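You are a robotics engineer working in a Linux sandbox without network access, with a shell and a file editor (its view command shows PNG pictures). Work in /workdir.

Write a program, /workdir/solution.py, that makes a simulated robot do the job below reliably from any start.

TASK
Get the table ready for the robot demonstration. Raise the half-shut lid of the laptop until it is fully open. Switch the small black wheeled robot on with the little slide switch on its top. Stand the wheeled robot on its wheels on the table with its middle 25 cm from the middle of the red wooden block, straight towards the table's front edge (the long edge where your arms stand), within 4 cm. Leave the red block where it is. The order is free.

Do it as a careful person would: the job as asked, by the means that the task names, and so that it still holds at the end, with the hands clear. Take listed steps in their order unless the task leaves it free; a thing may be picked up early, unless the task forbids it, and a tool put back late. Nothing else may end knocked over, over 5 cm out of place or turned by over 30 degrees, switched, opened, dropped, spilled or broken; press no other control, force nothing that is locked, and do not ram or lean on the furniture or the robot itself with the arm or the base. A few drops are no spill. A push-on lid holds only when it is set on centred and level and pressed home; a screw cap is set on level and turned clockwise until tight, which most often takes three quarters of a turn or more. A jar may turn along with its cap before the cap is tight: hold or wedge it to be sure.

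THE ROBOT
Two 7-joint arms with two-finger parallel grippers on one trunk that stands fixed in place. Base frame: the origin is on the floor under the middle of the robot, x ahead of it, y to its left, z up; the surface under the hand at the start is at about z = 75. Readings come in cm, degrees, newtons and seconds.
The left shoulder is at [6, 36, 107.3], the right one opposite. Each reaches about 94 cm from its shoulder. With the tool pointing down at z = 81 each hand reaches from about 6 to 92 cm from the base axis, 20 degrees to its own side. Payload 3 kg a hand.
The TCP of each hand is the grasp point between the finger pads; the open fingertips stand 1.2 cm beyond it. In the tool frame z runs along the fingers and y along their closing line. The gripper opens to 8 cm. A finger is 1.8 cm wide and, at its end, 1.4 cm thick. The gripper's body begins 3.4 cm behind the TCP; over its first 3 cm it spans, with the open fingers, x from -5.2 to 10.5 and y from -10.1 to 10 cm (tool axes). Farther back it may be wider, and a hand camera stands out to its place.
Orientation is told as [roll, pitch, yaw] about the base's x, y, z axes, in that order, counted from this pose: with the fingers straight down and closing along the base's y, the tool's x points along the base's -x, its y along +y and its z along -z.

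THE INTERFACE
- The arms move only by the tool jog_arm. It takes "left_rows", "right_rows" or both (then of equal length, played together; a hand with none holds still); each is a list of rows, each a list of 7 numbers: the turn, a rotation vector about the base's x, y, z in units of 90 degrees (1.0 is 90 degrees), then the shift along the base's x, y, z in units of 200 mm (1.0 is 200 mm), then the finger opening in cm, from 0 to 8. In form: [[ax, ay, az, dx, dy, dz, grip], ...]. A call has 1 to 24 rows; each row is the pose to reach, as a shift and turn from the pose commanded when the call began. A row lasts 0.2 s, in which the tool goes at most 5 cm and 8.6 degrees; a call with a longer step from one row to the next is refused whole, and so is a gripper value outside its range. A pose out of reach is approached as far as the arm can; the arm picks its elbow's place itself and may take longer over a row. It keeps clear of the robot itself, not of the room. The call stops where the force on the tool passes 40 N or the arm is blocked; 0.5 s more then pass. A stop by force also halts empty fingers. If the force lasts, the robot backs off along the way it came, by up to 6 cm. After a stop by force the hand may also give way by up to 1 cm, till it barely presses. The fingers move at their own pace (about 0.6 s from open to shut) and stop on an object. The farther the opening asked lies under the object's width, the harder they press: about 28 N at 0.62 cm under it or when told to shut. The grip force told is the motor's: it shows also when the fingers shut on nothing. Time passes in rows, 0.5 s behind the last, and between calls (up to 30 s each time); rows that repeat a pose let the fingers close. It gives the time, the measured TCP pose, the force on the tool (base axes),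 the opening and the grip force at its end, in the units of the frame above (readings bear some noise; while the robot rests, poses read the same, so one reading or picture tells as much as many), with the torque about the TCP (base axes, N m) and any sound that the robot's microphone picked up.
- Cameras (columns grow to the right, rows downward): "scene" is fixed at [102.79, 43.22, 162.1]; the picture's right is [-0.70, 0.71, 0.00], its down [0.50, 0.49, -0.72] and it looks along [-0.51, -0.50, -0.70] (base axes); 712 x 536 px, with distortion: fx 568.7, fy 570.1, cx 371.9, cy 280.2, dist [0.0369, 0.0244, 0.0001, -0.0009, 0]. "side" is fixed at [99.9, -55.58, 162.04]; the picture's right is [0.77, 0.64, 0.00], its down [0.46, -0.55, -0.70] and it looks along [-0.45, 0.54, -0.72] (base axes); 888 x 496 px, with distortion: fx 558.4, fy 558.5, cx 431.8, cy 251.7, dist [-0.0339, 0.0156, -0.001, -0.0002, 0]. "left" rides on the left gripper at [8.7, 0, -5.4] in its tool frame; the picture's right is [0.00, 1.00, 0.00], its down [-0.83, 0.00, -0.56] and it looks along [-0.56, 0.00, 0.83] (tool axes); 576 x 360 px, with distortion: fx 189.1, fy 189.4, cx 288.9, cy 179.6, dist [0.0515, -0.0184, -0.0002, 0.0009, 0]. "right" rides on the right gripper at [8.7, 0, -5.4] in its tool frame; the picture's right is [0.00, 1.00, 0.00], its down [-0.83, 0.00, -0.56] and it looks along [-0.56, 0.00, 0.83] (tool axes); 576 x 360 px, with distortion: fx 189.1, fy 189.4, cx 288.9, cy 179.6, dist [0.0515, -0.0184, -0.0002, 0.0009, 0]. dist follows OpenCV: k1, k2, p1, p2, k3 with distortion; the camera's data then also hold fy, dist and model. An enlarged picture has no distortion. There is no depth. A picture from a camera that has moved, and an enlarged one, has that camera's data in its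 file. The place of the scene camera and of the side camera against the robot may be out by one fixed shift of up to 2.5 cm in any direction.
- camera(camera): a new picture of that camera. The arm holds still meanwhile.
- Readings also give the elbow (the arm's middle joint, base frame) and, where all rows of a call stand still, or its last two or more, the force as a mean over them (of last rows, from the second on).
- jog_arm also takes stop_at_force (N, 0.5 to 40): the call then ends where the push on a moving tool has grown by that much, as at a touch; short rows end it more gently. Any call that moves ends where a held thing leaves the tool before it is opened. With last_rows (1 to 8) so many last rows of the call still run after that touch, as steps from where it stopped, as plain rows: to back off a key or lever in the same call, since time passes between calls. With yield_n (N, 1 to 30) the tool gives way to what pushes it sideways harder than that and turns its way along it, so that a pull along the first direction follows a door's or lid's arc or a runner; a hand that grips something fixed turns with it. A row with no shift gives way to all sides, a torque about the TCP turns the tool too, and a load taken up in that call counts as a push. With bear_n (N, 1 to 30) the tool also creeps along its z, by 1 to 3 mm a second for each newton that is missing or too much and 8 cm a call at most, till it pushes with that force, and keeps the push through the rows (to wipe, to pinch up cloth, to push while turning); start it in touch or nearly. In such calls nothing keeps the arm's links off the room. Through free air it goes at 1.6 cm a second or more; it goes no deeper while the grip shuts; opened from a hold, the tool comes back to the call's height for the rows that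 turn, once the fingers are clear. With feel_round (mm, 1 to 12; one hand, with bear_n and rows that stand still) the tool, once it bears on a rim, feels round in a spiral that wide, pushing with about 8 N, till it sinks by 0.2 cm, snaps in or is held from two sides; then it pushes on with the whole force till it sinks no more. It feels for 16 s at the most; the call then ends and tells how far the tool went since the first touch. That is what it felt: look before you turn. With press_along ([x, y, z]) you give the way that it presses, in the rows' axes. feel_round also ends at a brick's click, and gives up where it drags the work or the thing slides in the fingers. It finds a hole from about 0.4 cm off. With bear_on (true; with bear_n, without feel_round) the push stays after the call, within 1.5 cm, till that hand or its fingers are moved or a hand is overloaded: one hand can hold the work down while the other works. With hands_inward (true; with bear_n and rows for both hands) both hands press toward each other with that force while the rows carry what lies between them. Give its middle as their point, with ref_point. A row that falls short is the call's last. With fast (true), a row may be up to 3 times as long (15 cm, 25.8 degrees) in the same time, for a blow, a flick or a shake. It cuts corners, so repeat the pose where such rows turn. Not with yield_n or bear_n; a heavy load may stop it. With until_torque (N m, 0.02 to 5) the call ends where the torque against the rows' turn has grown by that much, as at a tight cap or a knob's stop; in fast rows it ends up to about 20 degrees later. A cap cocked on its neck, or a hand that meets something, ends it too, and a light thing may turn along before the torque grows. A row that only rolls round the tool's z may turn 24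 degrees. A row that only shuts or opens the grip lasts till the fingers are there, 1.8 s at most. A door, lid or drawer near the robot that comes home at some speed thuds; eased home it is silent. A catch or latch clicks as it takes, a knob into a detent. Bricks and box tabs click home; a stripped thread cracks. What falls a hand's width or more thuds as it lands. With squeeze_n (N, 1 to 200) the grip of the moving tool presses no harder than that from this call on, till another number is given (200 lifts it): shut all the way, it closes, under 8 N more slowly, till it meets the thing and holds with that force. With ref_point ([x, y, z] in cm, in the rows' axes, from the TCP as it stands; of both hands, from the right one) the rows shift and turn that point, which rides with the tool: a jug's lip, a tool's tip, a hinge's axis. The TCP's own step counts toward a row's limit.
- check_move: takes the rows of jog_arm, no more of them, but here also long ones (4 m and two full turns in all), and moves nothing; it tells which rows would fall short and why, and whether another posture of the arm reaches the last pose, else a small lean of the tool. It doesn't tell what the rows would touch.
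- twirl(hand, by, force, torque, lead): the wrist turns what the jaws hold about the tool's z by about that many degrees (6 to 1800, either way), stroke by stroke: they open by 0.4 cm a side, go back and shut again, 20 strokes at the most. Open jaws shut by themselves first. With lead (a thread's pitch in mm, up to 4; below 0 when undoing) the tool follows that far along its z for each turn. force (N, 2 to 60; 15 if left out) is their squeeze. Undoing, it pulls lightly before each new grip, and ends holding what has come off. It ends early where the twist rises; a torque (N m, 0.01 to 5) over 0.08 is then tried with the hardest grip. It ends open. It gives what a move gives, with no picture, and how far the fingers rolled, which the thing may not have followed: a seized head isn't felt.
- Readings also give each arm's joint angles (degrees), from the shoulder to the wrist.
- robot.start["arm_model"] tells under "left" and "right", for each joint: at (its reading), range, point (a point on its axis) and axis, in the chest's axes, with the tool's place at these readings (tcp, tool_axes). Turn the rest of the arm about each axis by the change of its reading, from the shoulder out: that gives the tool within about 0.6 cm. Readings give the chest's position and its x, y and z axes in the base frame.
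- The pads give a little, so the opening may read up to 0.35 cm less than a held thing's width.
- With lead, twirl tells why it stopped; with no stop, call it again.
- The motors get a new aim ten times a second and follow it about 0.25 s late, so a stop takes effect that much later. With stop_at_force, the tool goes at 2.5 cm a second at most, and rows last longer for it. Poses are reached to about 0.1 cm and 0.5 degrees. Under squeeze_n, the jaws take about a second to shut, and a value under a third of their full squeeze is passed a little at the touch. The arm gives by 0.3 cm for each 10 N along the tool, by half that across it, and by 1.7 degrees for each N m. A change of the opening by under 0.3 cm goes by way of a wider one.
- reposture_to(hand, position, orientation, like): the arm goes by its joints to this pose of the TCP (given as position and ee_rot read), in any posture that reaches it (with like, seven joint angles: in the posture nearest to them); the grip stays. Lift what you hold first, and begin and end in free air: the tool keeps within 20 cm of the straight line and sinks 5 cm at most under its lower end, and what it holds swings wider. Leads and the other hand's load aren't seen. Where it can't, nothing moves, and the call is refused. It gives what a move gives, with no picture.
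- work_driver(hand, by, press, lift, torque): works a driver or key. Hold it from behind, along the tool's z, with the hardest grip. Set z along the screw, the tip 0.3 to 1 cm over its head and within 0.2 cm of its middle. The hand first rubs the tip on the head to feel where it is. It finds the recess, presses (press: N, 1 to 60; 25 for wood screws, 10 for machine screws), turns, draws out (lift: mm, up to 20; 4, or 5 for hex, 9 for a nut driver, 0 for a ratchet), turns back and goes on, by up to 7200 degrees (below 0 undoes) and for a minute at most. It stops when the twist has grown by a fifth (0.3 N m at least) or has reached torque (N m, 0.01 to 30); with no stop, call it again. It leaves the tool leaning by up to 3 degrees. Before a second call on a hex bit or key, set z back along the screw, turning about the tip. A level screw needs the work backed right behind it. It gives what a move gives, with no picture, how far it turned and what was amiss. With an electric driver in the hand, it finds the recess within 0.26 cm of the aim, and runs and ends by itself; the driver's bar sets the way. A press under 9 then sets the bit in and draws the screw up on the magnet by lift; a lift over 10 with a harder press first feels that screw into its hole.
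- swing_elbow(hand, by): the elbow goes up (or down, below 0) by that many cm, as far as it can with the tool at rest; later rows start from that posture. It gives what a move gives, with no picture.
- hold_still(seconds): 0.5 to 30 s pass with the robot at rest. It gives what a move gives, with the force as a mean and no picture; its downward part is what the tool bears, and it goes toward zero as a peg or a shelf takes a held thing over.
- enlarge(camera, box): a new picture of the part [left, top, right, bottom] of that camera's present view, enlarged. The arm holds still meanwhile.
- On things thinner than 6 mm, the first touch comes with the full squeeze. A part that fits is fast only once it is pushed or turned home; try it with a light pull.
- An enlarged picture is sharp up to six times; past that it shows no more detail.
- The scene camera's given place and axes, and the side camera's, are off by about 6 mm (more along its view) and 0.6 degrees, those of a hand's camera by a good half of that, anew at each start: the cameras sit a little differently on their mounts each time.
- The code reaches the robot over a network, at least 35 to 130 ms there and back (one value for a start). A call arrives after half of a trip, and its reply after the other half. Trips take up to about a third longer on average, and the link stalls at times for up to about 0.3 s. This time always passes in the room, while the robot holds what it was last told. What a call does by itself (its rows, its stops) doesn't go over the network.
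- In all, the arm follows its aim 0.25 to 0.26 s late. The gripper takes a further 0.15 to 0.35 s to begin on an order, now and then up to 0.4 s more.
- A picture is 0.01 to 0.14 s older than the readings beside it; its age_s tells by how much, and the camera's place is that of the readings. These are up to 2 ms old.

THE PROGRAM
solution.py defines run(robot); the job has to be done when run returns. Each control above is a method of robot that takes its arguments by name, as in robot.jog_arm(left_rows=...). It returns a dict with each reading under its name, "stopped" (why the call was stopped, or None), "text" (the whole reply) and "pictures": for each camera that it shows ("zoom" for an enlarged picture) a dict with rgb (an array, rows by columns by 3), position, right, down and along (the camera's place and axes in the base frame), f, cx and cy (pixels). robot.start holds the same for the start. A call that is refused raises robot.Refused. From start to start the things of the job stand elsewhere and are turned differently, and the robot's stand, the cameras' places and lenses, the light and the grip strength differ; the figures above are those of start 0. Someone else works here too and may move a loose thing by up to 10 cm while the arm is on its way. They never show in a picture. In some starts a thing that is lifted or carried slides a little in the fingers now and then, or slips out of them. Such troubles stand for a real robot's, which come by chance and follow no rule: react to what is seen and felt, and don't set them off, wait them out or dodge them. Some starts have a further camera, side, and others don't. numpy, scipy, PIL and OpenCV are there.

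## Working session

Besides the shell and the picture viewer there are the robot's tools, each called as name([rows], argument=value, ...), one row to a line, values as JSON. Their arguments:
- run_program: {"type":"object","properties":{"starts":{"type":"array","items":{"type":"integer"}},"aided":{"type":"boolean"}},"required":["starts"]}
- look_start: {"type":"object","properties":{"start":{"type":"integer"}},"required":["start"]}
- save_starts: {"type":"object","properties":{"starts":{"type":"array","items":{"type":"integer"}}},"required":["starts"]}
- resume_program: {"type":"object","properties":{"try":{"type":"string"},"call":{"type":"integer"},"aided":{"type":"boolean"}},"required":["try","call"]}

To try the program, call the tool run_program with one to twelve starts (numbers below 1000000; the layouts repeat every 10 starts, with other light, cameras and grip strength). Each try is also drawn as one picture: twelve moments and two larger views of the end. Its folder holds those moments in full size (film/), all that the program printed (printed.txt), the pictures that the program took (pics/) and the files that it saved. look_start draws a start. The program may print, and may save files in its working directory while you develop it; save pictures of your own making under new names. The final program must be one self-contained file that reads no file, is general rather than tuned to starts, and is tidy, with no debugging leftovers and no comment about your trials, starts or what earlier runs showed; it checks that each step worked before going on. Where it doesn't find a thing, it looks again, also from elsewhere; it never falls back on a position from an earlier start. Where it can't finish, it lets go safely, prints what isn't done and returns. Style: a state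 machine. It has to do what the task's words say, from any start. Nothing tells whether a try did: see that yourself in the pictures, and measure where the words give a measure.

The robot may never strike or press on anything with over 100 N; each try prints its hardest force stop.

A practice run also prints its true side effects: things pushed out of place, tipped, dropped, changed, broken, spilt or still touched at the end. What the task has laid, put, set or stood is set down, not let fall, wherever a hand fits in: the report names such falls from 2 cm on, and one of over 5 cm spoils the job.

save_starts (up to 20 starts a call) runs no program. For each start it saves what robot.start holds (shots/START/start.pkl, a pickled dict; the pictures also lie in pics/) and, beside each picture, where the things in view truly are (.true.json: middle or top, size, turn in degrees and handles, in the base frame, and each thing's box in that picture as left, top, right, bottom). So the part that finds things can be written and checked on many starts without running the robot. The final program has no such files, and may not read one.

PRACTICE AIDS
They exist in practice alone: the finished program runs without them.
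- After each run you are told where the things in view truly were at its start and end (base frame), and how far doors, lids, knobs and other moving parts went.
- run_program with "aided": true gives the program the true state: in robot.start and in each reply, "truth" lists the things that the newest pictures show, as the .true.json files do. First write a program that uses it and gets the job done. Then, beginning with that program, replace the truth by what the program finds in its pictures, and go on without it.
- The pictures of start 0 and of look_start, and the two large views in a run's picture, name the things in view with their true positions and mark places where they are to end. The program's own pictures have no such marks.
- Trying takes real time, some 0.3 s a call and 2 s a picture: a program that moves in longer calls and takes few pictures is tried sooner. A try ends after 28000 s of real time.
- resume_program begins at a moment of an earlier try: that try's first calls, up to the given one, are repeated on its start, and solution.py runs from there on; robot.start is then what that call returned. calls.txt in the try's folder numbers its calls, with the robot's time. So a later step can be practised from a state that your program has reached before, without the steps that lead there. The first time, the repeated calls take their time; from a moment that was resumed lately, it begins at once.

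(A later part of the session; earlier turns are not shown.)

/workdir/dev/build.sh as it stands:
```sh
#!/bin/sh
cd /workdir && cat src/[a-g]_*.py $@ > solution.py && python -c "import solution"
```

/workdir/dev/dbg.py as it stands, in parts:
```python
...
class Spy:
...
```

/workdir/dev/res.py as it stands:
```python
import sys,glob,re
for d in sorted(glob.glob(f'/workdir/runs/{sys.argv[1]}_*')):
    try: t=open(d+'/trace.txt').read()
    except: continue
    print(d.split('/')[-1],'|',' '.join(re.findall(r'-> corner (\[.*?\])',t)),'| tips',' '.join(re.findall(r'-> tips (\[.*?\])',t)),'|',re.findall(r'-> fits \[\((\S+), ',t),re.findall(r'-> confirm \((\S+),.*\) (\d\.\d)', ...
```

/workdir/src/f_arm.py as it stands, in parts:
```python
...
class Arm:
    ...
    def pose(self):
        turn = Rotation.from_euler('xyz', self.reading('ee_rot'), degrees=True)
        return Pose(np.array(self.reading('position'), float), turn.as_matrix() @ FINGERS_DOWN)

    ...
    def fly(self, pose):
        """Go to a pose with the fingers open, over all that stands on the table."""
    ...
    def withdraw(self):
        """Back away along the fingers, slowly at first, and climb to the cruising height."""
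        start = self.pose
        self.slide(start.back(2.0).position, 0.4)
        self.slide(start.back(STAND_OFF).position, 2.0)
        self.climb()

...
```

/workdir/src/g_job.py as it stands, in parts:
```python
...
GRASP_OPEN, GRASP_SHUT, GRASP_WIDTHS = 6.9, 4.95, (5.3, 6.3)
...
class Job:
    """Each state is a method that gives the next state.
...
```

run_program(starts=[42,43,48,49])

```text
start 42: the program ran to its end; ended at 286 s after 188 calls; force stops 0; side effects: none; picture: runs/017_start42/film.png
truly, at the start (base frame, cm): laptop lid middle [85.7, -10.3, 83.4], turned to 35.0 degrees (shut 0.0, open 105.0); wheeled robot middle [54.0, -4.7, 81.4], turned -140.0 degrees; table middle [69.5, 45.0, 37.5], turned -90.0 degrees; obstacle block middle [56.4, 26.4, 79.5], turned 0.0 degrees
truly, at the end (base frame, cm): laptop lid middle [98.7, -22.1, 84.6], turned to 130.0 degrees (shut 0.0, open 105.0); robot power switch middle [33.9, 26.3, 84.6], slid to 0.7 (shut 0.0, open 0.7); wheeled robot middle [32.3, 27.4, 81.4], turned -141.0 degrees; table middle [69.5, 45.0, 37.5], turned -90.0 degrees
truly, parts that move: laptop lid turns from 0 (shut) to 105 (open) degrees: 35 at the start, 35 to 130 on the way, 130 at the end; right robot wheel turns from 0 (shut) to 360 (open) degrees: -0 at the start, -0.7 to 1.3 on the way, -0.5 at the end; left robot wheel turns from 0 (shut) to 360 (open) degrees: -0 at the start, -0.4 to 1.4 on the way, 0.3 at the end; trackpad slides from 0 (shut) to 1 (open) mm: -0 at the start, -0 to -0 on the way, -0 at the end; down arrow key slides from 0 (shut) to 2 (open) mm: -0 at the start, -0 to -0 on the way, -0 at the end; up arrow key slides from 0 (shut) to 2 (open) mm: -0 at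 the start, -0 to -0 on the way, -0 at the end; right arrow key slides from 0 (shut) to 2 (open) mm: -0 at the start, -0 to -0 on the way, -0 at the end; left arrow key slides from 0 (shut) to 2 (open) mm: -0 at the start, -0 to -0 on the way, -0 at the end
The table is ready.

start 43: the program ran to its end; ended at 285 s after 191 calls; force stops 0; side effects: none; picture: runs/017_start43/film.png
truly, at the start (base frame, cm): laptop lid middle [85.7, -15.3, 83.4], turned to 35.0 degrees (shut 0.0, open 105.0); robot power switch middle [55.1, -11.2, 84.6], slid to 0.0 (shut 0.0, open 0.7); wheeled robot middle [54.0, -9.7, 81.4], turned -140.0 degrees; table middle [69.5, 40.0, 37.5], turned -90.0 degrees; obstacle block middle [56.6, 27.1, 79.5], turned 0.0 degrees; right robot wheel middle [58.8, -12.5, 77.9], turned to -0.0 degrees (shut 0.0, open 360.0); left robot wheel middle [52.1, -4.4, 77.9], turned to -0.0 degrees (shut 0.0, open 360.0); right arrow key middle [75.7, -23.5, 76.2], slid to -0.0 (shut 0.0, open 0.2); down arrow key middle [77.0, -22.1, 76.2], slid to -0.0 (shut 0.0, open 0.2); second shift key middle [77.9, -23.9, 76.2], slid to -0.0 (shut 0.0, open 0.2)
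truly, at the end (base frame, cm): laptop lid middle [98.7, -27.1, 84.6], turned to 130.0 degrees (shut 0.0, open 105.0); robot power switch middle [33.7, 26.4, 84.6], slid to 0.7 (shut 0.0, open 0.7); wheeled robot middle [32.1, 27.5, 81.4], turned -141.0 degrees; table middle [69.5, 40.0, 37.5], turned -90.0 degrees
truly, parts that move: laptop lid turns from 0 (shut) to 105 (open) degrees: 35 at the start, 35 to 130 on the way, 130 at the end; robot power switch slides from 0 (shut) to 7 (open) mm: 0 at the start, 0 to 7 on the way, 7 at the end; right robot wheel turns from 0 (shut) to 360 (open) degrees: -0 at the start, -1.5 to 0.9 on the way, -1.5 at the end; left robot wheel turns from 0 (shut) to 360 (open) degrees: -0 at the start, -0.5 to 0.7 on the way, -0.5 at the end; right arrow key slides from 0 (shut) to 2 (open) mm: -0 at the start, -0 to -0 on the way, -0 at the end; down arrow key slides from 0 (shut) to 2 (open) mm: -0 at the start, -0 to -0 on the way, -0 at the end; second shift key slides from 0 (shut) to 2 (open) mm: -0 at the start, -0 to -0 on the way, -0 at the end; trackpad slides from 0 (shut) to 1 (open) mm: -0 at the start, -0 to -0 on the way, -0 at the end
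The table is ready.

start 48: the program ran to its end; ended at 291 s after 197 calls; force stops 0; side effects: none; picture: runs/017_start48/film.png
truly, at the start (base frame, cm): laptop lid middle [85.7, -5.3, 83.4], turned to 35.0 degrees (shut 0.0, open 105.0); wheeled robot middle [54.0, 0.3, 81.4], turned -140.0 degrees; table middle [69.5, 50.0, 37.5], turned -90.0 degrees; obstacle block middle [57.9, 25.1, 79.5], turned 0.0 degrees; left robot wheel middle [52.1, 5.6, 77.9], turned to -0.0 degrees (shut 0.0, open 360.0)
truly, at the end (base frame, cm): laptop lid middle [98.7, -17.1, 84.6], turned to 129.8 degrees (shut 0.0, open 105.0); robot power switch middle [35.1, 24.7, 84.6], slid to 0.7 (shut 0.0, open 0.7); wheeled robot middle [33.5, 25.8, 81.4], turned -141.0 degrees; table middle [69.5, 50.0, 37.5], turned -90.0 degrees
truly, parts that move: laptop lid turns from 0 (shut) to 105 (open) degrees: 35 at the start, 35 to 129.8 on the way, 129.8 at the end; left robot wheel turns from 0 (shut) to 360 (open) degrees: -0 at the start, -0 to 1.3 on the way, 0 at the end; right robot wheel turns from 0 (shut) to 360 (open) degrees: -0 at the start, -2.4 to 0.9 on the way, -2.4 at the end; trackpad slides from 0 (shut) to 1 (open) mm: -0 at the start, -0 to -0 on the way, -0 at the end; right arrow key slides from 0 (shut) to 2 (open) mm: -0 at the start, -0 to -0 on the way, -0 at the end; second shift key slides from 0 (shut) to 2 (open) mm: -0 at the start, -0 to -0 on the way, -0 at the end; space key slides from 0 (shut) to 2 (open) mm: -0 at the start, -0 to -0 on the way, -0 at the end; enter key slides from 0 (shut) to 2 (open) mm: -0 at the start, -0 to -0 on the way, -0 at the end
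The table is ready.

start 49: the program ran to its end; ended at 282 s after 188 calls; force stops 0; side effects: none; picture: runs/017_start49/film.png
truly, at the start (base frame, cm): laptop lid middle [85.7, -15.3, 83.4], turned to 35.0 degrees (shut 0.0, open 105.0); robot power switch middle [55.1, -11.2, 84.6], slid to 0.0 (shut 0.0, open 0.7); wheeled robot middle [54.0, -9.7, 81.4], turned -140.0 degrees; table middle [69.5, 40.0, 37.5], turned -90.0 degrees; obstacle block middle [61.1, 22.8, 79.5], turned 0.0 degrees; left robot wheel middle [52.1, -4.4, 77.9], turned to -0.0 degrees (shut 0.0, open 360.0); right robot wheel middle [58.8, -12.5, 77.9], turned to -0.0 degrees (shut 0.0, open 360.0)
truly, at the end (base frame, cm): laptop lid middle [98.7, -27.1, 84.6], turned to 130.0 degrees (shut 0.0, open 105.0); robot power switch middle [38.2, 22.0, 84.6], slid to 0.7 (shut 0.0, open 0.7); wheeled robot middle [36.6, 23.1, 81.4], turned -141.0 degrees; table middle [69.5, 40.0, 37.5], turned -90.0 degrees
truly, parts that move: laptop lid turns from 0 (shut) to 105 (open) degrees: 35 at the start, 35 to 130 on the way, 130 at the end; robot power switch slides from 0 (shut) to 7 (open) mm: 0 at the start, 0 to 7 on the way, 7 at the end; left robot wheel turns from 0 (shut) to 360 (open) degrees: -0 at the start, -0 to 1.2 on the way, -0 at the end; right robot wheel turns from 0 (shut) to 360 (open) degrees: -0 at the start, -1 to 0.3 on the way, -1 at the end; trackpad slides from 0 (shut) to 1 (open) mm: -0 at the start, -0 to -0 on the way, -0 at the end; down arrow key slides from 0 (shut) to 2 (open) mm: -0 at the start, -0 to -0 on the way, -0 at the end; up arrow key slides from 0 (shut) to 2 (open) mm: -0 at the start, -0 to -0 on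 the way, -0 at the end; right arrow key slides from 0 (shut) to 2 (open) mm: -0 at the start, -0 to -0 on the way, -0 at the end
The table is ready.
```

```bash
cd /workdir && python dev/res.py 017 && cat > dev/e_climb.py <<'EOF'

def run(robot):
    s=Spy(robot); s.job=Job(s); J=s.job
    a=J.arm=J.arms[0]; a.grip=GRASP_OPEN
    a.withdraw(); print('after withdraw',a.pose.position)
    a.fly(a.rest); print('parked',a.pose.position)
EOF
dev/build.sh dev/dbg.py dev/e_climb.py
```

```text
017_start42 | [-0.68 -1.71  9.72] | tips [0.49 0.31 8.01] | ['28.0', '26.0', '31.5'] [('26.0', '0.8')] lid ['35.0', '134.4', '131.7'] stops 1 []
017_start43 | [-0.66 -1.88  9.69] | tips [0.59 0.3  8.03] | ['28.5', '24.0', '24.0'] [('28.0', '0.6')] lid ['35.0', '134.2', '134.3'] stops 2 []
017_start48 | [-0.67 -1.78  9.81] | tips [0.53 0.36 7.89] | ['28.0', '27.0', '29.0'] [('28.0', '0.8')] lid ['35.4', '131.9', '131.8'] stops 3 []
017_start49 | [-0.72 -1.74  9.69] | tips [0.52 0.27 8.07] | ['28.0', '29.0', '29.5'] [('28.0', '0.4')] lid ['35.0', '133.1', '132.4'] stops 1 []
```

resume_program(try="016_start28", call=111)

```text
start 28: the program ran to its end; ended at 192 s after 6 calls; force stops 0; side effects: none; picture: runs/018_start28/film.png
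truly, at the start (base frame, cm): laptop lid middle [85.7, -5.3, 83.4], turned to 35.0 degrees (shut 0.0, open 105.0); robot power switch middle [55.1, -1.2, 84.6], slid to 0.0 (shut 0.0, open 0.7); wheeled robot middle [54.0, 0.3, 81.4], turned -140.0 degrees; table middle [69.5, 50.0, 37.5], turned -90.0 degrees; obstacle block middle [57.9, 25.1, 79.5], turned 0.0 degrees; left robot wheel middle [52.1, 5.6, 77.9], turned to -0.0 degrees (shut 0.0, open 360.0)
truly, at the end (base frame, cm): laptop lid middle [98.7, -17.1, 84.6], turned to 130.0 degrees (shut 0.0, open 105.0); robot power switch middle [34.6, 23.3, 84.6], slid to 0.0 (shut 0.0, open 0.7); wheeled robot middle [33.6, 24.8, 81.4], turned -140.0 degrees; table middle [69.5, 50.0, 37.5], turned -90.0 degrees
truly, parts that move: laptop lid turns from 0 (shut) to 105 (open) degrees: 35 at the start, 35 to 130 on the way, 130 at the end; robot power switch slides from 0 (shut) to 7 (open) mm: 0 at the start, 0 to 0 on the way, 0 at the end; left robot wheel turns from 0 (shut) to 360 (open) degrees: -0 at the start, -0.3 to 1.1 on the way, 1.1 at the end; right robot wheel turns from 0 (shut) to 360 (open) degrees: -0 at the start, -0 to 1.7 on the way, 1.7 at the end; trackpad slides from 0 (shut) to 1 (open) mm: -0 at the start, -0 to -0 on the way, -0 at the end; down arrow key slides from 0 (shut) to 2 (open) mm: -0 at the start, -0 to -0 on the way, -0 at the end; up arrow key slides from 0 (shut) to 2 (open) mm: -0 at the start, -0 to -0 on the way, -0 at the end; right arrow key slides from 0 (shut) to 2 (open) mm: -0 at the start, -0 to -0 on the way, -0 at the end
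after withdraw [ 39.09  21.53 107.98]
parked [ 42.09  48.19 121.04]
```

```bash
cd /workdir && dev/build.sh dev/dbg.py && tail -5 solution.py
```

```text
def _ms2(self,views,place):
    r=_ms(self,views,place); LOG('  -> measure',len(views),r and (place.local(r.origin),round(r.yaw-place.yaw,2)),[len(find_landmarks(v,r or place,.5)) for v in views]); return r
RoverGauge.measure=_ms2
def run(robot):
    s=Spy(robot); s.job=Job(s); s.job.run()
```

run_program(starts=[110,211,312,413,514,615,716,817,918,1019,25,29])

```text
start 110: the program ran to its end; ended at 390 s after 271 calls; force stops 0; side effects: none; picture: runs/019_start110/film.png
truly, at the start (base frame, cm): laptop lid middle [85.7, -15.3, 83.4], turned to 35.0 degrees (shut 0.0, open 105.0); wheeled robot middle [54.0, -9.7, 81.4], turned -140.0 degrees; table middle [69.5, 40.0, 37.5], turned -90.0 degrees; obstacle block middle [58.8, 18.3, 79.5], turned 0.0 degrees
truly, at the end (base frame, cm): laptop lid middle [98.7, -27.1, 84.6], turned to 130.0 degrees (shut 0.0, open 105.0); robot power switch middle [35.9, 17.6, 84.6], slid to 0.7 (shut 0.0, open 0.7); wheeled robot middle [34.3, 18.7, 81.4], turned -141.0 degrees; table middle [69.5, 40.0, 37.5], turned -90.0 degrees
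truly, parts that move: laptop lid turns from 0 (shut) to 105 (open) degrees: 35 at the start, 35 to 130 on the way, 130 at the end; right robot wheel turns from 0 (shut) to 360 (open) degrees: -0 at the start, -1.5 to 1.3 on the way, -1.5 at the end; left robot wheel turns from 0 (shut) to 360 (open) degrees: -0 at the start, -0 to 5.2 on the way, 3.4 at the end; trackpad slides from 0 (shut) to 1 (open) mm: -0 at the start, -0 to -0 on the way, -0 at the end; down arrow key slides from 0 (shut) to 2 (open) mm: -0 at the start, -0 to -0 on the way, -0 at the end; up arrow key slides from 0 (shut) to 2 (open) mm: -0 at the start, -0 to -0 on the way, -0 at the end; right arrow key slides from 0 (shut) to 2 (open) mm: -0 at the start, -0 to -0 on the way, -0 at the end; left arrow key slides from 0 (shut) to 2 (open) mm: -0 at the start, -0 to -0 on the way, -0 at the end
carry: the wheeled robot has slipped in the fingers
carry: the wheeled robot has slipped in the fingers
The table is ready.

start 211: the program ran to its end; ended at 414 s after 278 calls; force stops 0; side effects: none; picture: runs/019_start211/film.png
truly, at the start (base frame, cm): laptop lid middle [85.7, -20.3, 83.4], turned to 35.0 degrees (shut 0.0, open 105.0); robot power switch middle [55.1, -16.2, 84.6], slid to 0.0 (shut 0.0, open 0.7); wheeled robot middle [54.0, -14.7, 81.4], turned -140.0 degrees; table middle [69.5, 35.0, 37.5], turned -90.0 degrees; obstacle block middle [59.8, 22.3, 79.5], turned 0.0 degrees
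truly, at the end (base frame, cm): laptop lid middle [98.7, -32.1, 84.6], turned to 130.0 degrees (shut 0.0, open 105.0); robot power switch middle [37.1, 21.3, 84.6], slid to 0.7 (shut 0.0, open 0.7); wheeled robot middle [35.5, 22.3, 81.4], turned -139.0 degrees; table middle [69.5, 35.0, 37.5], turned -90.0 degrees
truly, parts that move: laptop lid turns from 0 (shut) to 105 (open) degrees: 35 at the start, 35 to 130 on the way, 130 at the end; robot power switch slides from 0 (shut) to 7 (open) mm: 0 at the start, 0 to 7 on the way, 7 at the end; right robot wheel turns from 0 (shut) to 360 (open) degrees: -0 at the start, -0.8 to 3.7 on the way, 2.5 at the end; left robot wheel turns from 0 (shut) to 360 (open) degrees: -0 at the start, -0.1 to 10.8 on the way, 8.7 at the end; trackpad slides from 0 (shut) to 1 (open) mm: -0 at the start, -0 to -0 on the way, -0 at the end; up arrow key slides from 0 (shut) to 2 (open) mm: -0 at the start, -0 to -0 on the way, -0 at the end; down arrow key slides from 0 (shut) to 2 (open) mm: -0 at the start, -0 to -0 on the way, -0 at the end; left arrow key slides from 0 (shut) to 2 (open) mm: -0 at the start, -0 to -0 on the way, -0 at the end
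carry: the wheeled robot has slipped in the fingers
carry: the wheeled robot has slipped in the fingers
The table is ready.

start 312: the program ran to its end; ended at 289 s after 187 calls; force stops 0; side effects: none; picture: runs/019_start312/film.png
truly, at the start (base frame, cm): laptop lid middle [85.7, -10.3, 83.4], turned to 35.0 degrees (shut 0.0, open 105.0); wheeled robot middle [54.0, -4.7, 81.4], turned -140.0 degrees; table middle [69.5, 45.0, 37.5], turned -90.0 degrees; right robot wheel middle [58.8, -7.5, 77.9], turned to -0.0 degrees (shut 0.0, open 360.0); obstacle block middle [56.4, 26.4, 79.5], turned 0.0 degrees; second shift key middle [77.9, -18.9, 76.2], slid to -0.0 (shut 0.0, open 0.2); enter key middle [79.0, -20.6, 76.2], slid to -0.0 (shut 0.0, open 0.2); left robot wheel middle [52.1, 0.6, 77.9], turned to -0.0 degrees (shut 0.0, open 360.0)
truly, at the end (base frame, cm): laptop lid middle [98.7, -22.1, 84.6], turned to 130.0 degrees (shut 0.0, open 105.0); robot power switch middle [33.3, 25.3, 84.6], slid to 0.7 (shut 0.0, open 0.7); wheeled robot middle [31.8, 26.4, 81.4], turned -142.0 degrees; table middle [69.5, 45.0, 37.5], turned -90.0 degrees
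truly, parts that move: laptop lid turns from 0 (shut) to 105 (open) degrees: 35 at the start, 35 to 130 on the way, 130 at the end; right robot wheel turns from 0 (shut) to 360 (open) degrees: -0 at the start, -2.3 to 0.1 on the way, -2.3 at the end; second shift key slides from 0 (shut) to 2 (open) mm: -0 at the start, -0 to -0 on the way, -0 at the end; enter key slides from 0 (shut) to 2 (open) mm: -0 at the start, -0 to -0 on the way, -0 at the end; left robot wheel turns from 0 (shut) to 360 (open) degrees: -0 at the start, -1.1 to 0.4 on the way, -0.9 at the end; trackpad slides from 0 (shut) to 1 (open) mm: -0 at the start, -0 to -0 on the way, -0 at the end; down arrow key slides from 0 (shut) to 2 (open) mm: -0 at the start, -0 to -0 on the way, -0 at the end; up arrow key slides from 0 (shut) to 2 (open) mm: -0 at the start, -0 to -0 on the way, -0 at the end
The table is ready.

start 413: the program ran to its end; ended at 297 s after 203 calls; force stops 0; side effects: none; picture: runs/019_start413/film.png
truly, at the start (base frame, cm): laptop lid middle [85.7, -15.3, 83.4], turned to 35.0 degrees (shut 0.0, open 105.0); wheeled robot middle [54.0, -9.7, 81.4], turned -140.0 degrees; table middle [69.5, 40.0, 37.5], turned -90.0 degrees; obstacle block middle [56.6, 27.1, 79.5], turned 0.0 degrees; left robot wheel middle [52.1, -4.4, 77.9], turned to -0.0 degrees (shut 0.0, open 360.0)
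truly, at the end (base frame, cm): laptop lid middle [98.7, -27.1, 84.6], turned to 130.0 degrees (shut 0.0, open 105.0); robot power switch middle [33.7, 26.7, 84.6], slid to 0.7 (shut 0.0, open 0.7); wheeled robot middle [32.1, 27.8, 81.4], turned -141.0 degrees; table middle [69.5, 40.0, 37.5], turned -90.0 degrees
truly, parts that move: laptop lid turns from 0 (shut) to 105 (open) degrees: 35 at the start, 35 to 130 on the way, 130 at the end; left robot wheel turns from 0 (shut) to 360 (open) degrees: -0 at the start, -2 to -0 on the way, -2 at the end; right robot wheel turns from 0 (shut) to 360 (open) degrees: -0 at the start, -2.5 to 0.8 on the way, -2.5 at the end; trackpad slides from 0 (shut) to 1 (open) mm: -0 at the start, -0 to -0 on the way, -0 at the end; down arrow key slides from 0 (shut) to 2 (open) mm: -0 at the start, -0 to -0 on the way, -0 at the end; up arrow key slides from 0 (shut) to 2 (open) mm: -0 at the start, -0 to -0 on the way, -0 at the end; right arrow key slides from 0 (shut) to 2 (open) mm: -0 at the start, -0 to -0 on the way, -0 at the end; left arrow key slides from 0 (shut) to 2 (open) mm: -0 at the start, -0 to -0 on the way, -0 at the end
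The table is ready.

start 514: the program ran to its end; ended at 409 s after 272 calls; force stops 0; side effects: none; picture: runs/019_start514/film.png
truly, at the start (base frame, cm): laptop lid middle [85.7, -15.3, 83.4], turned to 35.0 degrees (shut 0.0, open 105.0); robot power switch middle [55.1, -11.2, 84.6], slid to 0.0 (shut 0.0, open 0.7); wheeled robot middle [54.0, -9.7, 81.4], turned -140.0 degrees; table middle [69.5, 40.0, 37.5], turned -90.0 degrees; obstacle block middle [61.8, 16.2, 79.5], turned 0.0 degrees
truly, at the end (base frame, cm): laptop lid middle [98.7, -27.1, 84.6], turned to 130.0 degrees (shut 0.0, open 105.0); robot power switch middle [39.0, 15.7, 84.6], slid to 0.7 (shut 0.0, open 0.7); wheeled robot middle [37.4, 16.8, 81.4], turned -141.0 degrees; table middle [69.5, 40.0, 37.5], turned -90.0 degrees
truly, parts that move: laptop lid turns from 0 (shut) to 105 (open) degrees: 35 at the start, 35 to 130 on the way, 130 at the end; robot power switch slides from 0 (shut) to 7 (open) mm: 0 at the start, 0 to 7 on the way, 7 at the end; right robot wheel turns from 0 (shut) to 360 (open) degrees: -0 at the start, -0 to 16.5 on the way, 14.5 at the end; left robot wheel turns from 0 (shut) to 360 (open) degrees: -0 at the start, -0 to 3.4 on the way, 1.5 at the end; trackpad slides from 0 (shut) to 1 (open) mm: -0 at the start, -0 to -0 on the way, -0 at the end; down arrow key slides from 0 (shut) to 2 (open) mm: -0 at the start, -0 to -0 on the way, -0 at the end; up arrow key slides from 0 (shut) to 2 (open) mm: -0 at the start, -0 to -0 on the way, -0 at the end; right arrow key slides from 0 (shut) to 2 (open) mm: -0 at the start, -0 to -0 on the way, -0 at the end
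carry: the wheeled robot has slipped in the fingers
The table is ready.

start 615: the program ran to its end; ended at 271 s after 185 calls; force stops 0; side effects: none; picture: runs/019_start615/film.png
truly, at the start (base frame, cm): laptop lid middle [85.7, -15.3, 83.4], turned to 35.0 degrees (shut 0.0, open 105.0); robot power switch middle [55.1, -11.2, 84.6], slid to 0.0 (shut 0.0, open 0.7); wheeled robot middle [54.0, -9.7, 81.4], turned -140.0 degrees; table middle [69.5, 40.0, 37.5], turned -90.0 degrees; obstacle block middle [62.2, 17.9, 79.5], turned 0.0 degrees; left robot wheel middle [52.1, -4.4, 77.9], turned to -0.0 degrees (shut 0.0, open 360.0); right robot wheel middle [58.8, -12.5, 77.9], turned to -0.0 degrees (shut 0.0, open 360.0)
truly, at the end (base frame, cm): laptop lid middle [98.7, -27.1, 84.6], turned to 130.0 degrees (shut 0.0, open 105.0); robot power switch middle [39.1, 17.1, 84.6], slid to 0.7 (shut 0.0, open 0.7); wheeled robot middle [37.5, 18.1, 81.4], turned -141.0 degrees; table middle [69.5, 40.0, 37.5], turned -90.0 degrees
truly, parts that move: laptop lid turns from 0 (shut) to 105 (open) degrees: 35 at the start, 35 to 130 on the way, 130 at the end; robot power switch slides from 0 (shut) to 7 (open) mm: 0 at the start, 0 to 7 on the way, 7 at the end; left robot wheel turns from 0 (shut) to 360 (open) degrees: -0 at the start, -1.4 to 0.1 on the way, -1.4 at the end; right robot wheel turns from 0 (shut) to 360 (open) degrees: -0 at the start, -3.9 to 0.5 on the way, -3.9 at the end; trackpad slides from 0 (shut) to 1 (open) mm: -0 at the start, -0 to -0 on the way, -0 at the end; down arrow key slides from 0 (shut) to 2 (open) mm: -0 at the start, -0 to -0 on the way, -0 at the end; up arrow key slides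 from 0 (shut) to 2 (open) mm: -0 at the start, -0 to -0 on the way, -0 at the end; right arrow key slides from 0 (shut) to 2 (open) mm: -0 at the start, -0 to -0 on the way, -0 at the end
The table is ready.

start 716: the program ran to its end; ended at 268 s after 184 calls; force stops 0; side effects: none; picture: runs/019_start716/film.png
truly, at the start (base frame, cm): laptop lid middle [85.7, -20.3, 83.4], turned to 35.0 degrees (shut 0.0, open 105.0); robot power switch middle [55.1, -16.2, 84.6], slid to 0.0 (shut 0.0, open 0.7); wheeled robot middle [54.0, -14.7, 81.4], turned -140.0 degrees; table middle [69.5, 35.0, 37.5], turned -90.0 degrees; right robot wheel middle [58.8, -17.5, 77.9], turned to -0.0 degrees (shut 0.0, open 360.0); left robot wheel middle [52.1, -9.4, 77.9], turned to -0.0 degrees (shut 0.0, open 360.0)
truly, at the end (base frame, cm): laptop lid middle [98.7, -32.1, 84.6], turned to 130.0 degrees (shut 0.0, open 105.0); robot power switch middle [40.8, 9.9, 84.6], slid to 0.7 (shut 0.0, open 0.7); wheeled robot middle [39.2, 11.0, 81.4], turned -141.0 degrees; table middle [69.5, 35.0, 37.5], turned -90.0 degrees
truly, parts that move: laptop lid turns from 0 (shut) to 105 (open) degrees: 35 at the start, 35 to 130 on the way, 130 at the end; robot power switch slides from 0 (shut) to 7 (open) mm: 0 at the start, 0 to 7 on the way, 7 at the end; right robot wheel turns from 0 (shut) to 360 (open) degrees: -0 at the start, -0.5 to 1.1 on the way, -0.5 at the end; left robot wheel turns from 0 (shut) to 360 (open) degrees: -0 at the start, -0.7 to 0.2 on the way, -0.7 at the end; trackpad slides from 0 (shut) to 1 (open) mm: -0 at the start, -0 to -0 on the way, -0 at the end; up arrow key slides from 0 (shut) to 2 (open) mm: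 -0 at the start, -0 to -0 on the way, -0 at the end; down arrow key slides from 0 (shut) to 2 (open) mm: -0 at the start, -0 to -0 on the way, -0 at the end; left arrow key slides from 0 (shut) to 2 (open) mm: -0 at the start, -0 to -0 on the way, -0 at the end
The table is ready.

start 817: the program ran to its end; ended at 275 s after 189 calls; force stops 0; side effects: none; picture: runs/019_start817/film.png
truly, at the start (base frame, cm): laptop lid middle [85.7, -20.3, 83.4], turned to 35.0 degrees (shut 0.0, open 105.0); robot power switch middle [55.1, -16.2, 84.6], slid to 0.0 (shut 0.0, open 0.7); wheeled robot middle [54.0, -14.7, 81.4], turned -140.0 degrees; table middle [69.5, 35.0, 37.5], turned -90.0 degrees; obstacle block middle [58.4, 20.4, 79.5], turned 0.0 degrees
truly, at the end (base frame, cm): laptop lid middle [98.7, -32.1, 84.6], turned to 130.0 degrees (shut 0.0, open 105.0); robot power switch middle [35.6, 19.8, 84.6], slid to 0.7 (shut 0.0, open 0.7); wheeled robot middle [34.1, 20.9, 81.4], turned -142.0 degrees; table middle [69.5, 35.0, 37.5], turned -90.0 degrees
truly, parts that move: laptop lid turns from 0 (shut) to 105 (open) degrees: 35 at the start, 35 to 130 on the way, 130 at the end; robot power switch slides from 0 (shut) to 7 (open) mm: 0 at the start, 0 to 7 on the way, 7 at the end; right robot wheel turns from 0 (shut) to 360 (open) degrees: -0 at the start, -3.6 to 0.4 on the way, -3.6 at the end; left robot wheel turns from 0 (shut) to 360 (open) degrees: -0 at the start, -2 to 0.4 on the way, -2 at the end; trackpad slides from 0 (shut) to 1 (open) mm: -0 at the start, -0 to -0 on the way, -0 at the end; down arrow key slides from 0 (shut) to 2 (open) mm: -0 at the start, -0 to -0 on the way, -0 at the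 end; up arrow key slides from 0 (shut) to 2 (open) mm: -0 at the start, -0 to -0 on the way, -0 at the end; right arrow key slides from 0 (shut) to 2 (open) mm: -0 at the start, -0 to -0 on the way, -0 at the end
The table is ready.

start 918: the program ran to its end; ended at 271 s after 204 calls; force stops 0; side effects: none; picture: runs/019_start918/film.png
truly, at the start (base frame, cm): laptop lid middle [85.7, -5.3, 83.4], turned to 35.0 degrees (shut 0.0, open 105.0); wheeled robot middle [54.0, 0.3, 81.4], turned -140.0 degrees; table middle [69.5, 50.0, 37.5], turned -90.0 degrees; obstacle block middle [57.9, 25.1, 79.5], turned 0.0 degrees; left robot wheel middle [52.1, 5.6, 77.9], turned to -0.0 degrees (shut 0.0, open 360.0); right robot wheel middle [58.8, -2.5, 77.9], turned to -0.0 degrees (shut 0.0, open 360.0)
truly, at the end (base frame, cm): laptop lid middle [98.6, -17.0, 84.7], turned to 128.8 degrees (shut 0.0, open 105.0); robot power switch middle [35.2, 24.1, 84.6], slid to 0.7 (shut 0.0, open 0.7); wheeled robot middle [33.6, 25.2, 81.4], turned -141.0 degrees; table middle [69.5, 50.0, 37.5], turned -90.0 degrees
truly, parts that move: laptop lid turns from 0 (shut) to 105 (open) degrees: 35 at the start, 35 to 128.8 on the way, 128.8 at the end; left robot wheel turns from 0 (shut) to 360 (open) degrees: -0 at the start, -1.5 to -0 on the way, -0.5 at the end; right robot wheel turns from 0 (shut) to 360 (open) degrees: -0 at the start, -0.1 to 1.1 on the way, -0.1 at the end; trackpad slides from 0 (shut) to 1 (open) mm: -0 at the start, -0 to -0 on the way, -0 at the end; right arrow key slides from 0 (shut) to 2 (open) mm: -0 at the start, -0 to -0 on the way, -0 at the end; space key slides from 0 (shut) to 2 (open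) mm: -0 at the start, -0 to -0 on the way, -0 at the end; n key slides from 0 (shut) to 2 (open) mm: -0 at the start, -0 to -0 on the way, -0 at the end; b key slides from 0 (shut) to 2 (open) mm: -0 at the start, -0 to -0 on the way, -0 at the end
The table is ready.

start 1019: the program ran to its end; ended at 275 s after 187 calls; force stops 0; side effects: none; picture: runs/019_start1019/film.png
truly, at the start (base frame, cm): laptop lid middle [85.7, -15.3, 83.4], turned to 35.0 degrees (shut 0.0, open 105.0); wheeled robot middle [54.0, -9.7, 81.4], turned -140.0 degrees; table middle [69.5, 40.0, 37.5], turned -90.0 degrees; obstacle block middle [61.1, 22.8, 79.5], turned 0.0 degrees; left robot wheel middle [52.1, -4.4, 77.9], turned to -0.0 degrees (shut 0.0, open 360.0)
truly, at the end (base frame, cm): laptop lid middle [98.7, -27.1, 84.6], turned to 130.0 degrees (shut 0.0, open 105.0); robot power switch middle [38.6, 22.6, 84.6], slid to 0.7 (shut 0.0, open 0.7); wheeled robot middle [37.0, 23.7, 81.4], turned -141.0 degrees; table middle [69.5, 40.0, 37.5], turned -90.0 degrees
truly, parts that move: laptop lid turns from 0 (shut) to 105 (open) degrees: 35 at the start, 35 to 130 on the way, 130 at the end; left robot wheel turns from 0 (shut) to 360 (open) degrees: -0 at the start, -0 to 1.1 on the way, 1.1 at the end; right robot wheel turns from 0 (shut) to 360 (open) degrees: -0 at the start, -0.4 to 0.5 on the way, 0.1 at the end; trackpad slides from 0 (shut) to 1 (open) mm: -0 at the start, -0 to -0 on the way, -0 at the end; down arrow key slides from 0 (shut) to 2 (open) mm: -0 at the start, -0 to -0 on the way, -0 at the end; up arrow key slides from 0 (shut) to 2 (open) mm: -0 at the start, -0 to -0 on the way, -0 at the end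; right arrow key slides from 0 (shut) to 2 (open) mm: -0 at the start, -0 to -0 on the way, -0 at the end; left arrow key slides from 0 (shut) to 2 (open) mm: -0 at the start, -0 to -0 on the way, -0 at the end
The table is ready.

start 25: the program ran to its end; ended at 286 s after 185 calls; force stops 0; side effects: none; picture: runs/019_start25/film.png
truly, at the start (base frame, cm): laptop lid middle [85.7, -15.3, 83.4], turned to 35.0 degrees (shut 0.0, open 105.0); wheeled robot middle [54.0, -9.7, 81.4], turned -140.0 degrees; table middle [69.5, 40.0, 37.5], turned -90.0 degrees; obstacle block middle [62.2, 17.9, 79.5], turned 0.0 degrees; right robot wheel middle [58.8, -12.5, 77.9], turned to -0.0 degrees (shut 0.0, open 360.0); right arrow key middle [75.7, -23.5, 76.2], slid to -0.0 (shut 0.0, open 0.2); down arrow key middle [77.0, -22.1, 76.2], slid to -0.0 (shut 0.0, open 0.2); second shift key middle [77.9, -23.9, 76.2], slid to -0.0 (shut 0.0, open 0.2); enter key middle [79.0, -25.6, 76.2], slid to -0.0 (shut 0.0, open 0.2); up arrow key middle [78.3, -20.7, 76.2], slid to -0.0 (shut 0.0, open 0.2)
truly, at the end (base frame, cm): laptop lid middle [98.7, -27.1, 84.6], turned to 130.0 degrees (shut 0.0, open 105.0); robot power switch middle [39.5, 17.8, 84.6], slid to 0.7 (shut 0.0, open 0.7); wheeled robot middle [37.9, 18.9, 81.4], turned -141.0 degrees; table middle [69.5, 40.0, 37.5], turned -90.0 degrees
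truly, parts that move: laptop lid turns from 0 (shut) to 105 (open) degrees: 35 at the start, 35 to 130 on the way, 130 at the end; right robot wheel turns from 0 (shut) to 360 (open) degrees: -0 at the start, -0 to 2.4 on the way, 1.8 at the end; right arrow key slides from 0 (shut) to 2 (open) mm: -0 at the start, -0 to -0 on the way, -0 at the end; down arrow key slides from 0 (shut) to 2 (open) mm: -0 at the start, -0 to -0 on the way, -0 at the end; second shift key slides from 0 (shut) to 2 (open) mm: -0 at the start, -0 to -0 on the way, -0 at the end; enter key slides from 0 (shut) to 2 (open) mm: -0 at the start, -0 to -0 on the way, -0 at the end; up arrow key slides from 0 (shut) to 2 (open) mm: -0 at the start, -0 to -0 on the way, -0 at the end; left robot wheel turns from 0 (shut) to 360 (open) degrees: -0 at the start, -0 to 3.2 on the way, 3.2 at the end
The table is ready.

start 29: the program ran to its end; ended at 275 s after 187 calls; force stops 0; side effects: none; picture: runs/019_start29/film.png
truly, at the start (base frame, cm): laptop lid middle [85.7, -15.3, 83.4], turned to 35.0 degrees (shut 0.0, open 105.0); wheeled robot middle [54.0, -9.7, 81.4], turned -140.0 degrees; table middle [69.5, 40.0, 37.5], turned -90.0 degrees; obstacle block middle [61.1, 22.8, 79.5], turned 0.0 degrees; right robot wheel middle [58.8, -12.5, 77.9], turned to -0.0 degrees (shut 0.0, open 360.0)
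truly, at the end (base frame, cm): laptop lid middle [98.7, -27.1, 84.6], turned to 130.0 degrees (shut 0.0, open 105.0); robot power switch middle [38.2, 22.0, 84.6], slid to 0.7 (shut 0.0, open 0.7); wheeled robot middle [36.6, 23.1, 81.4], turned -141.0 degrees; table middle [69.5, 40.0, 37.5], turned -90.0 degrees
truly, parts that move: laptop lid turns from 0 (shut) to 105 (open) degrees: 35 at the start, 35 to 130 on the way, 130 at the end; right robot wheel turns from 0 (shut) to 360 (open) degrees: -0 at the start, -1 to 0.8 on the way, -1 at the end; left robot wheel turns from 0 (shut) to 360 (open) degrees: -0 at the start, -0 to 1.2 on the way, 0.2 at the end; trackpad slides from 0 (shut) to 1 (open) mm: -0 at the start, -0 to -0 on the way, -0 at the end; down arrow key slides from 0 (shut) to 2 (open) mm: -0 at the start, -0 to -0 on the way, -0 at the end; up arrow key slides from 0 (shut) to 2 (open) mm: -0 at the start, -0 to -0 on the way, -0 at the end; right arrow key slides from 0 (shut) to 2 (open) mm: -0 at the start, -0 to -0 on the way, -0 at the end; left arrow key slides from 0 (shut) to 2 (open) mm: -0 at the start, -0 to -0 on the way, -0 at the end
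The table is ready.
```

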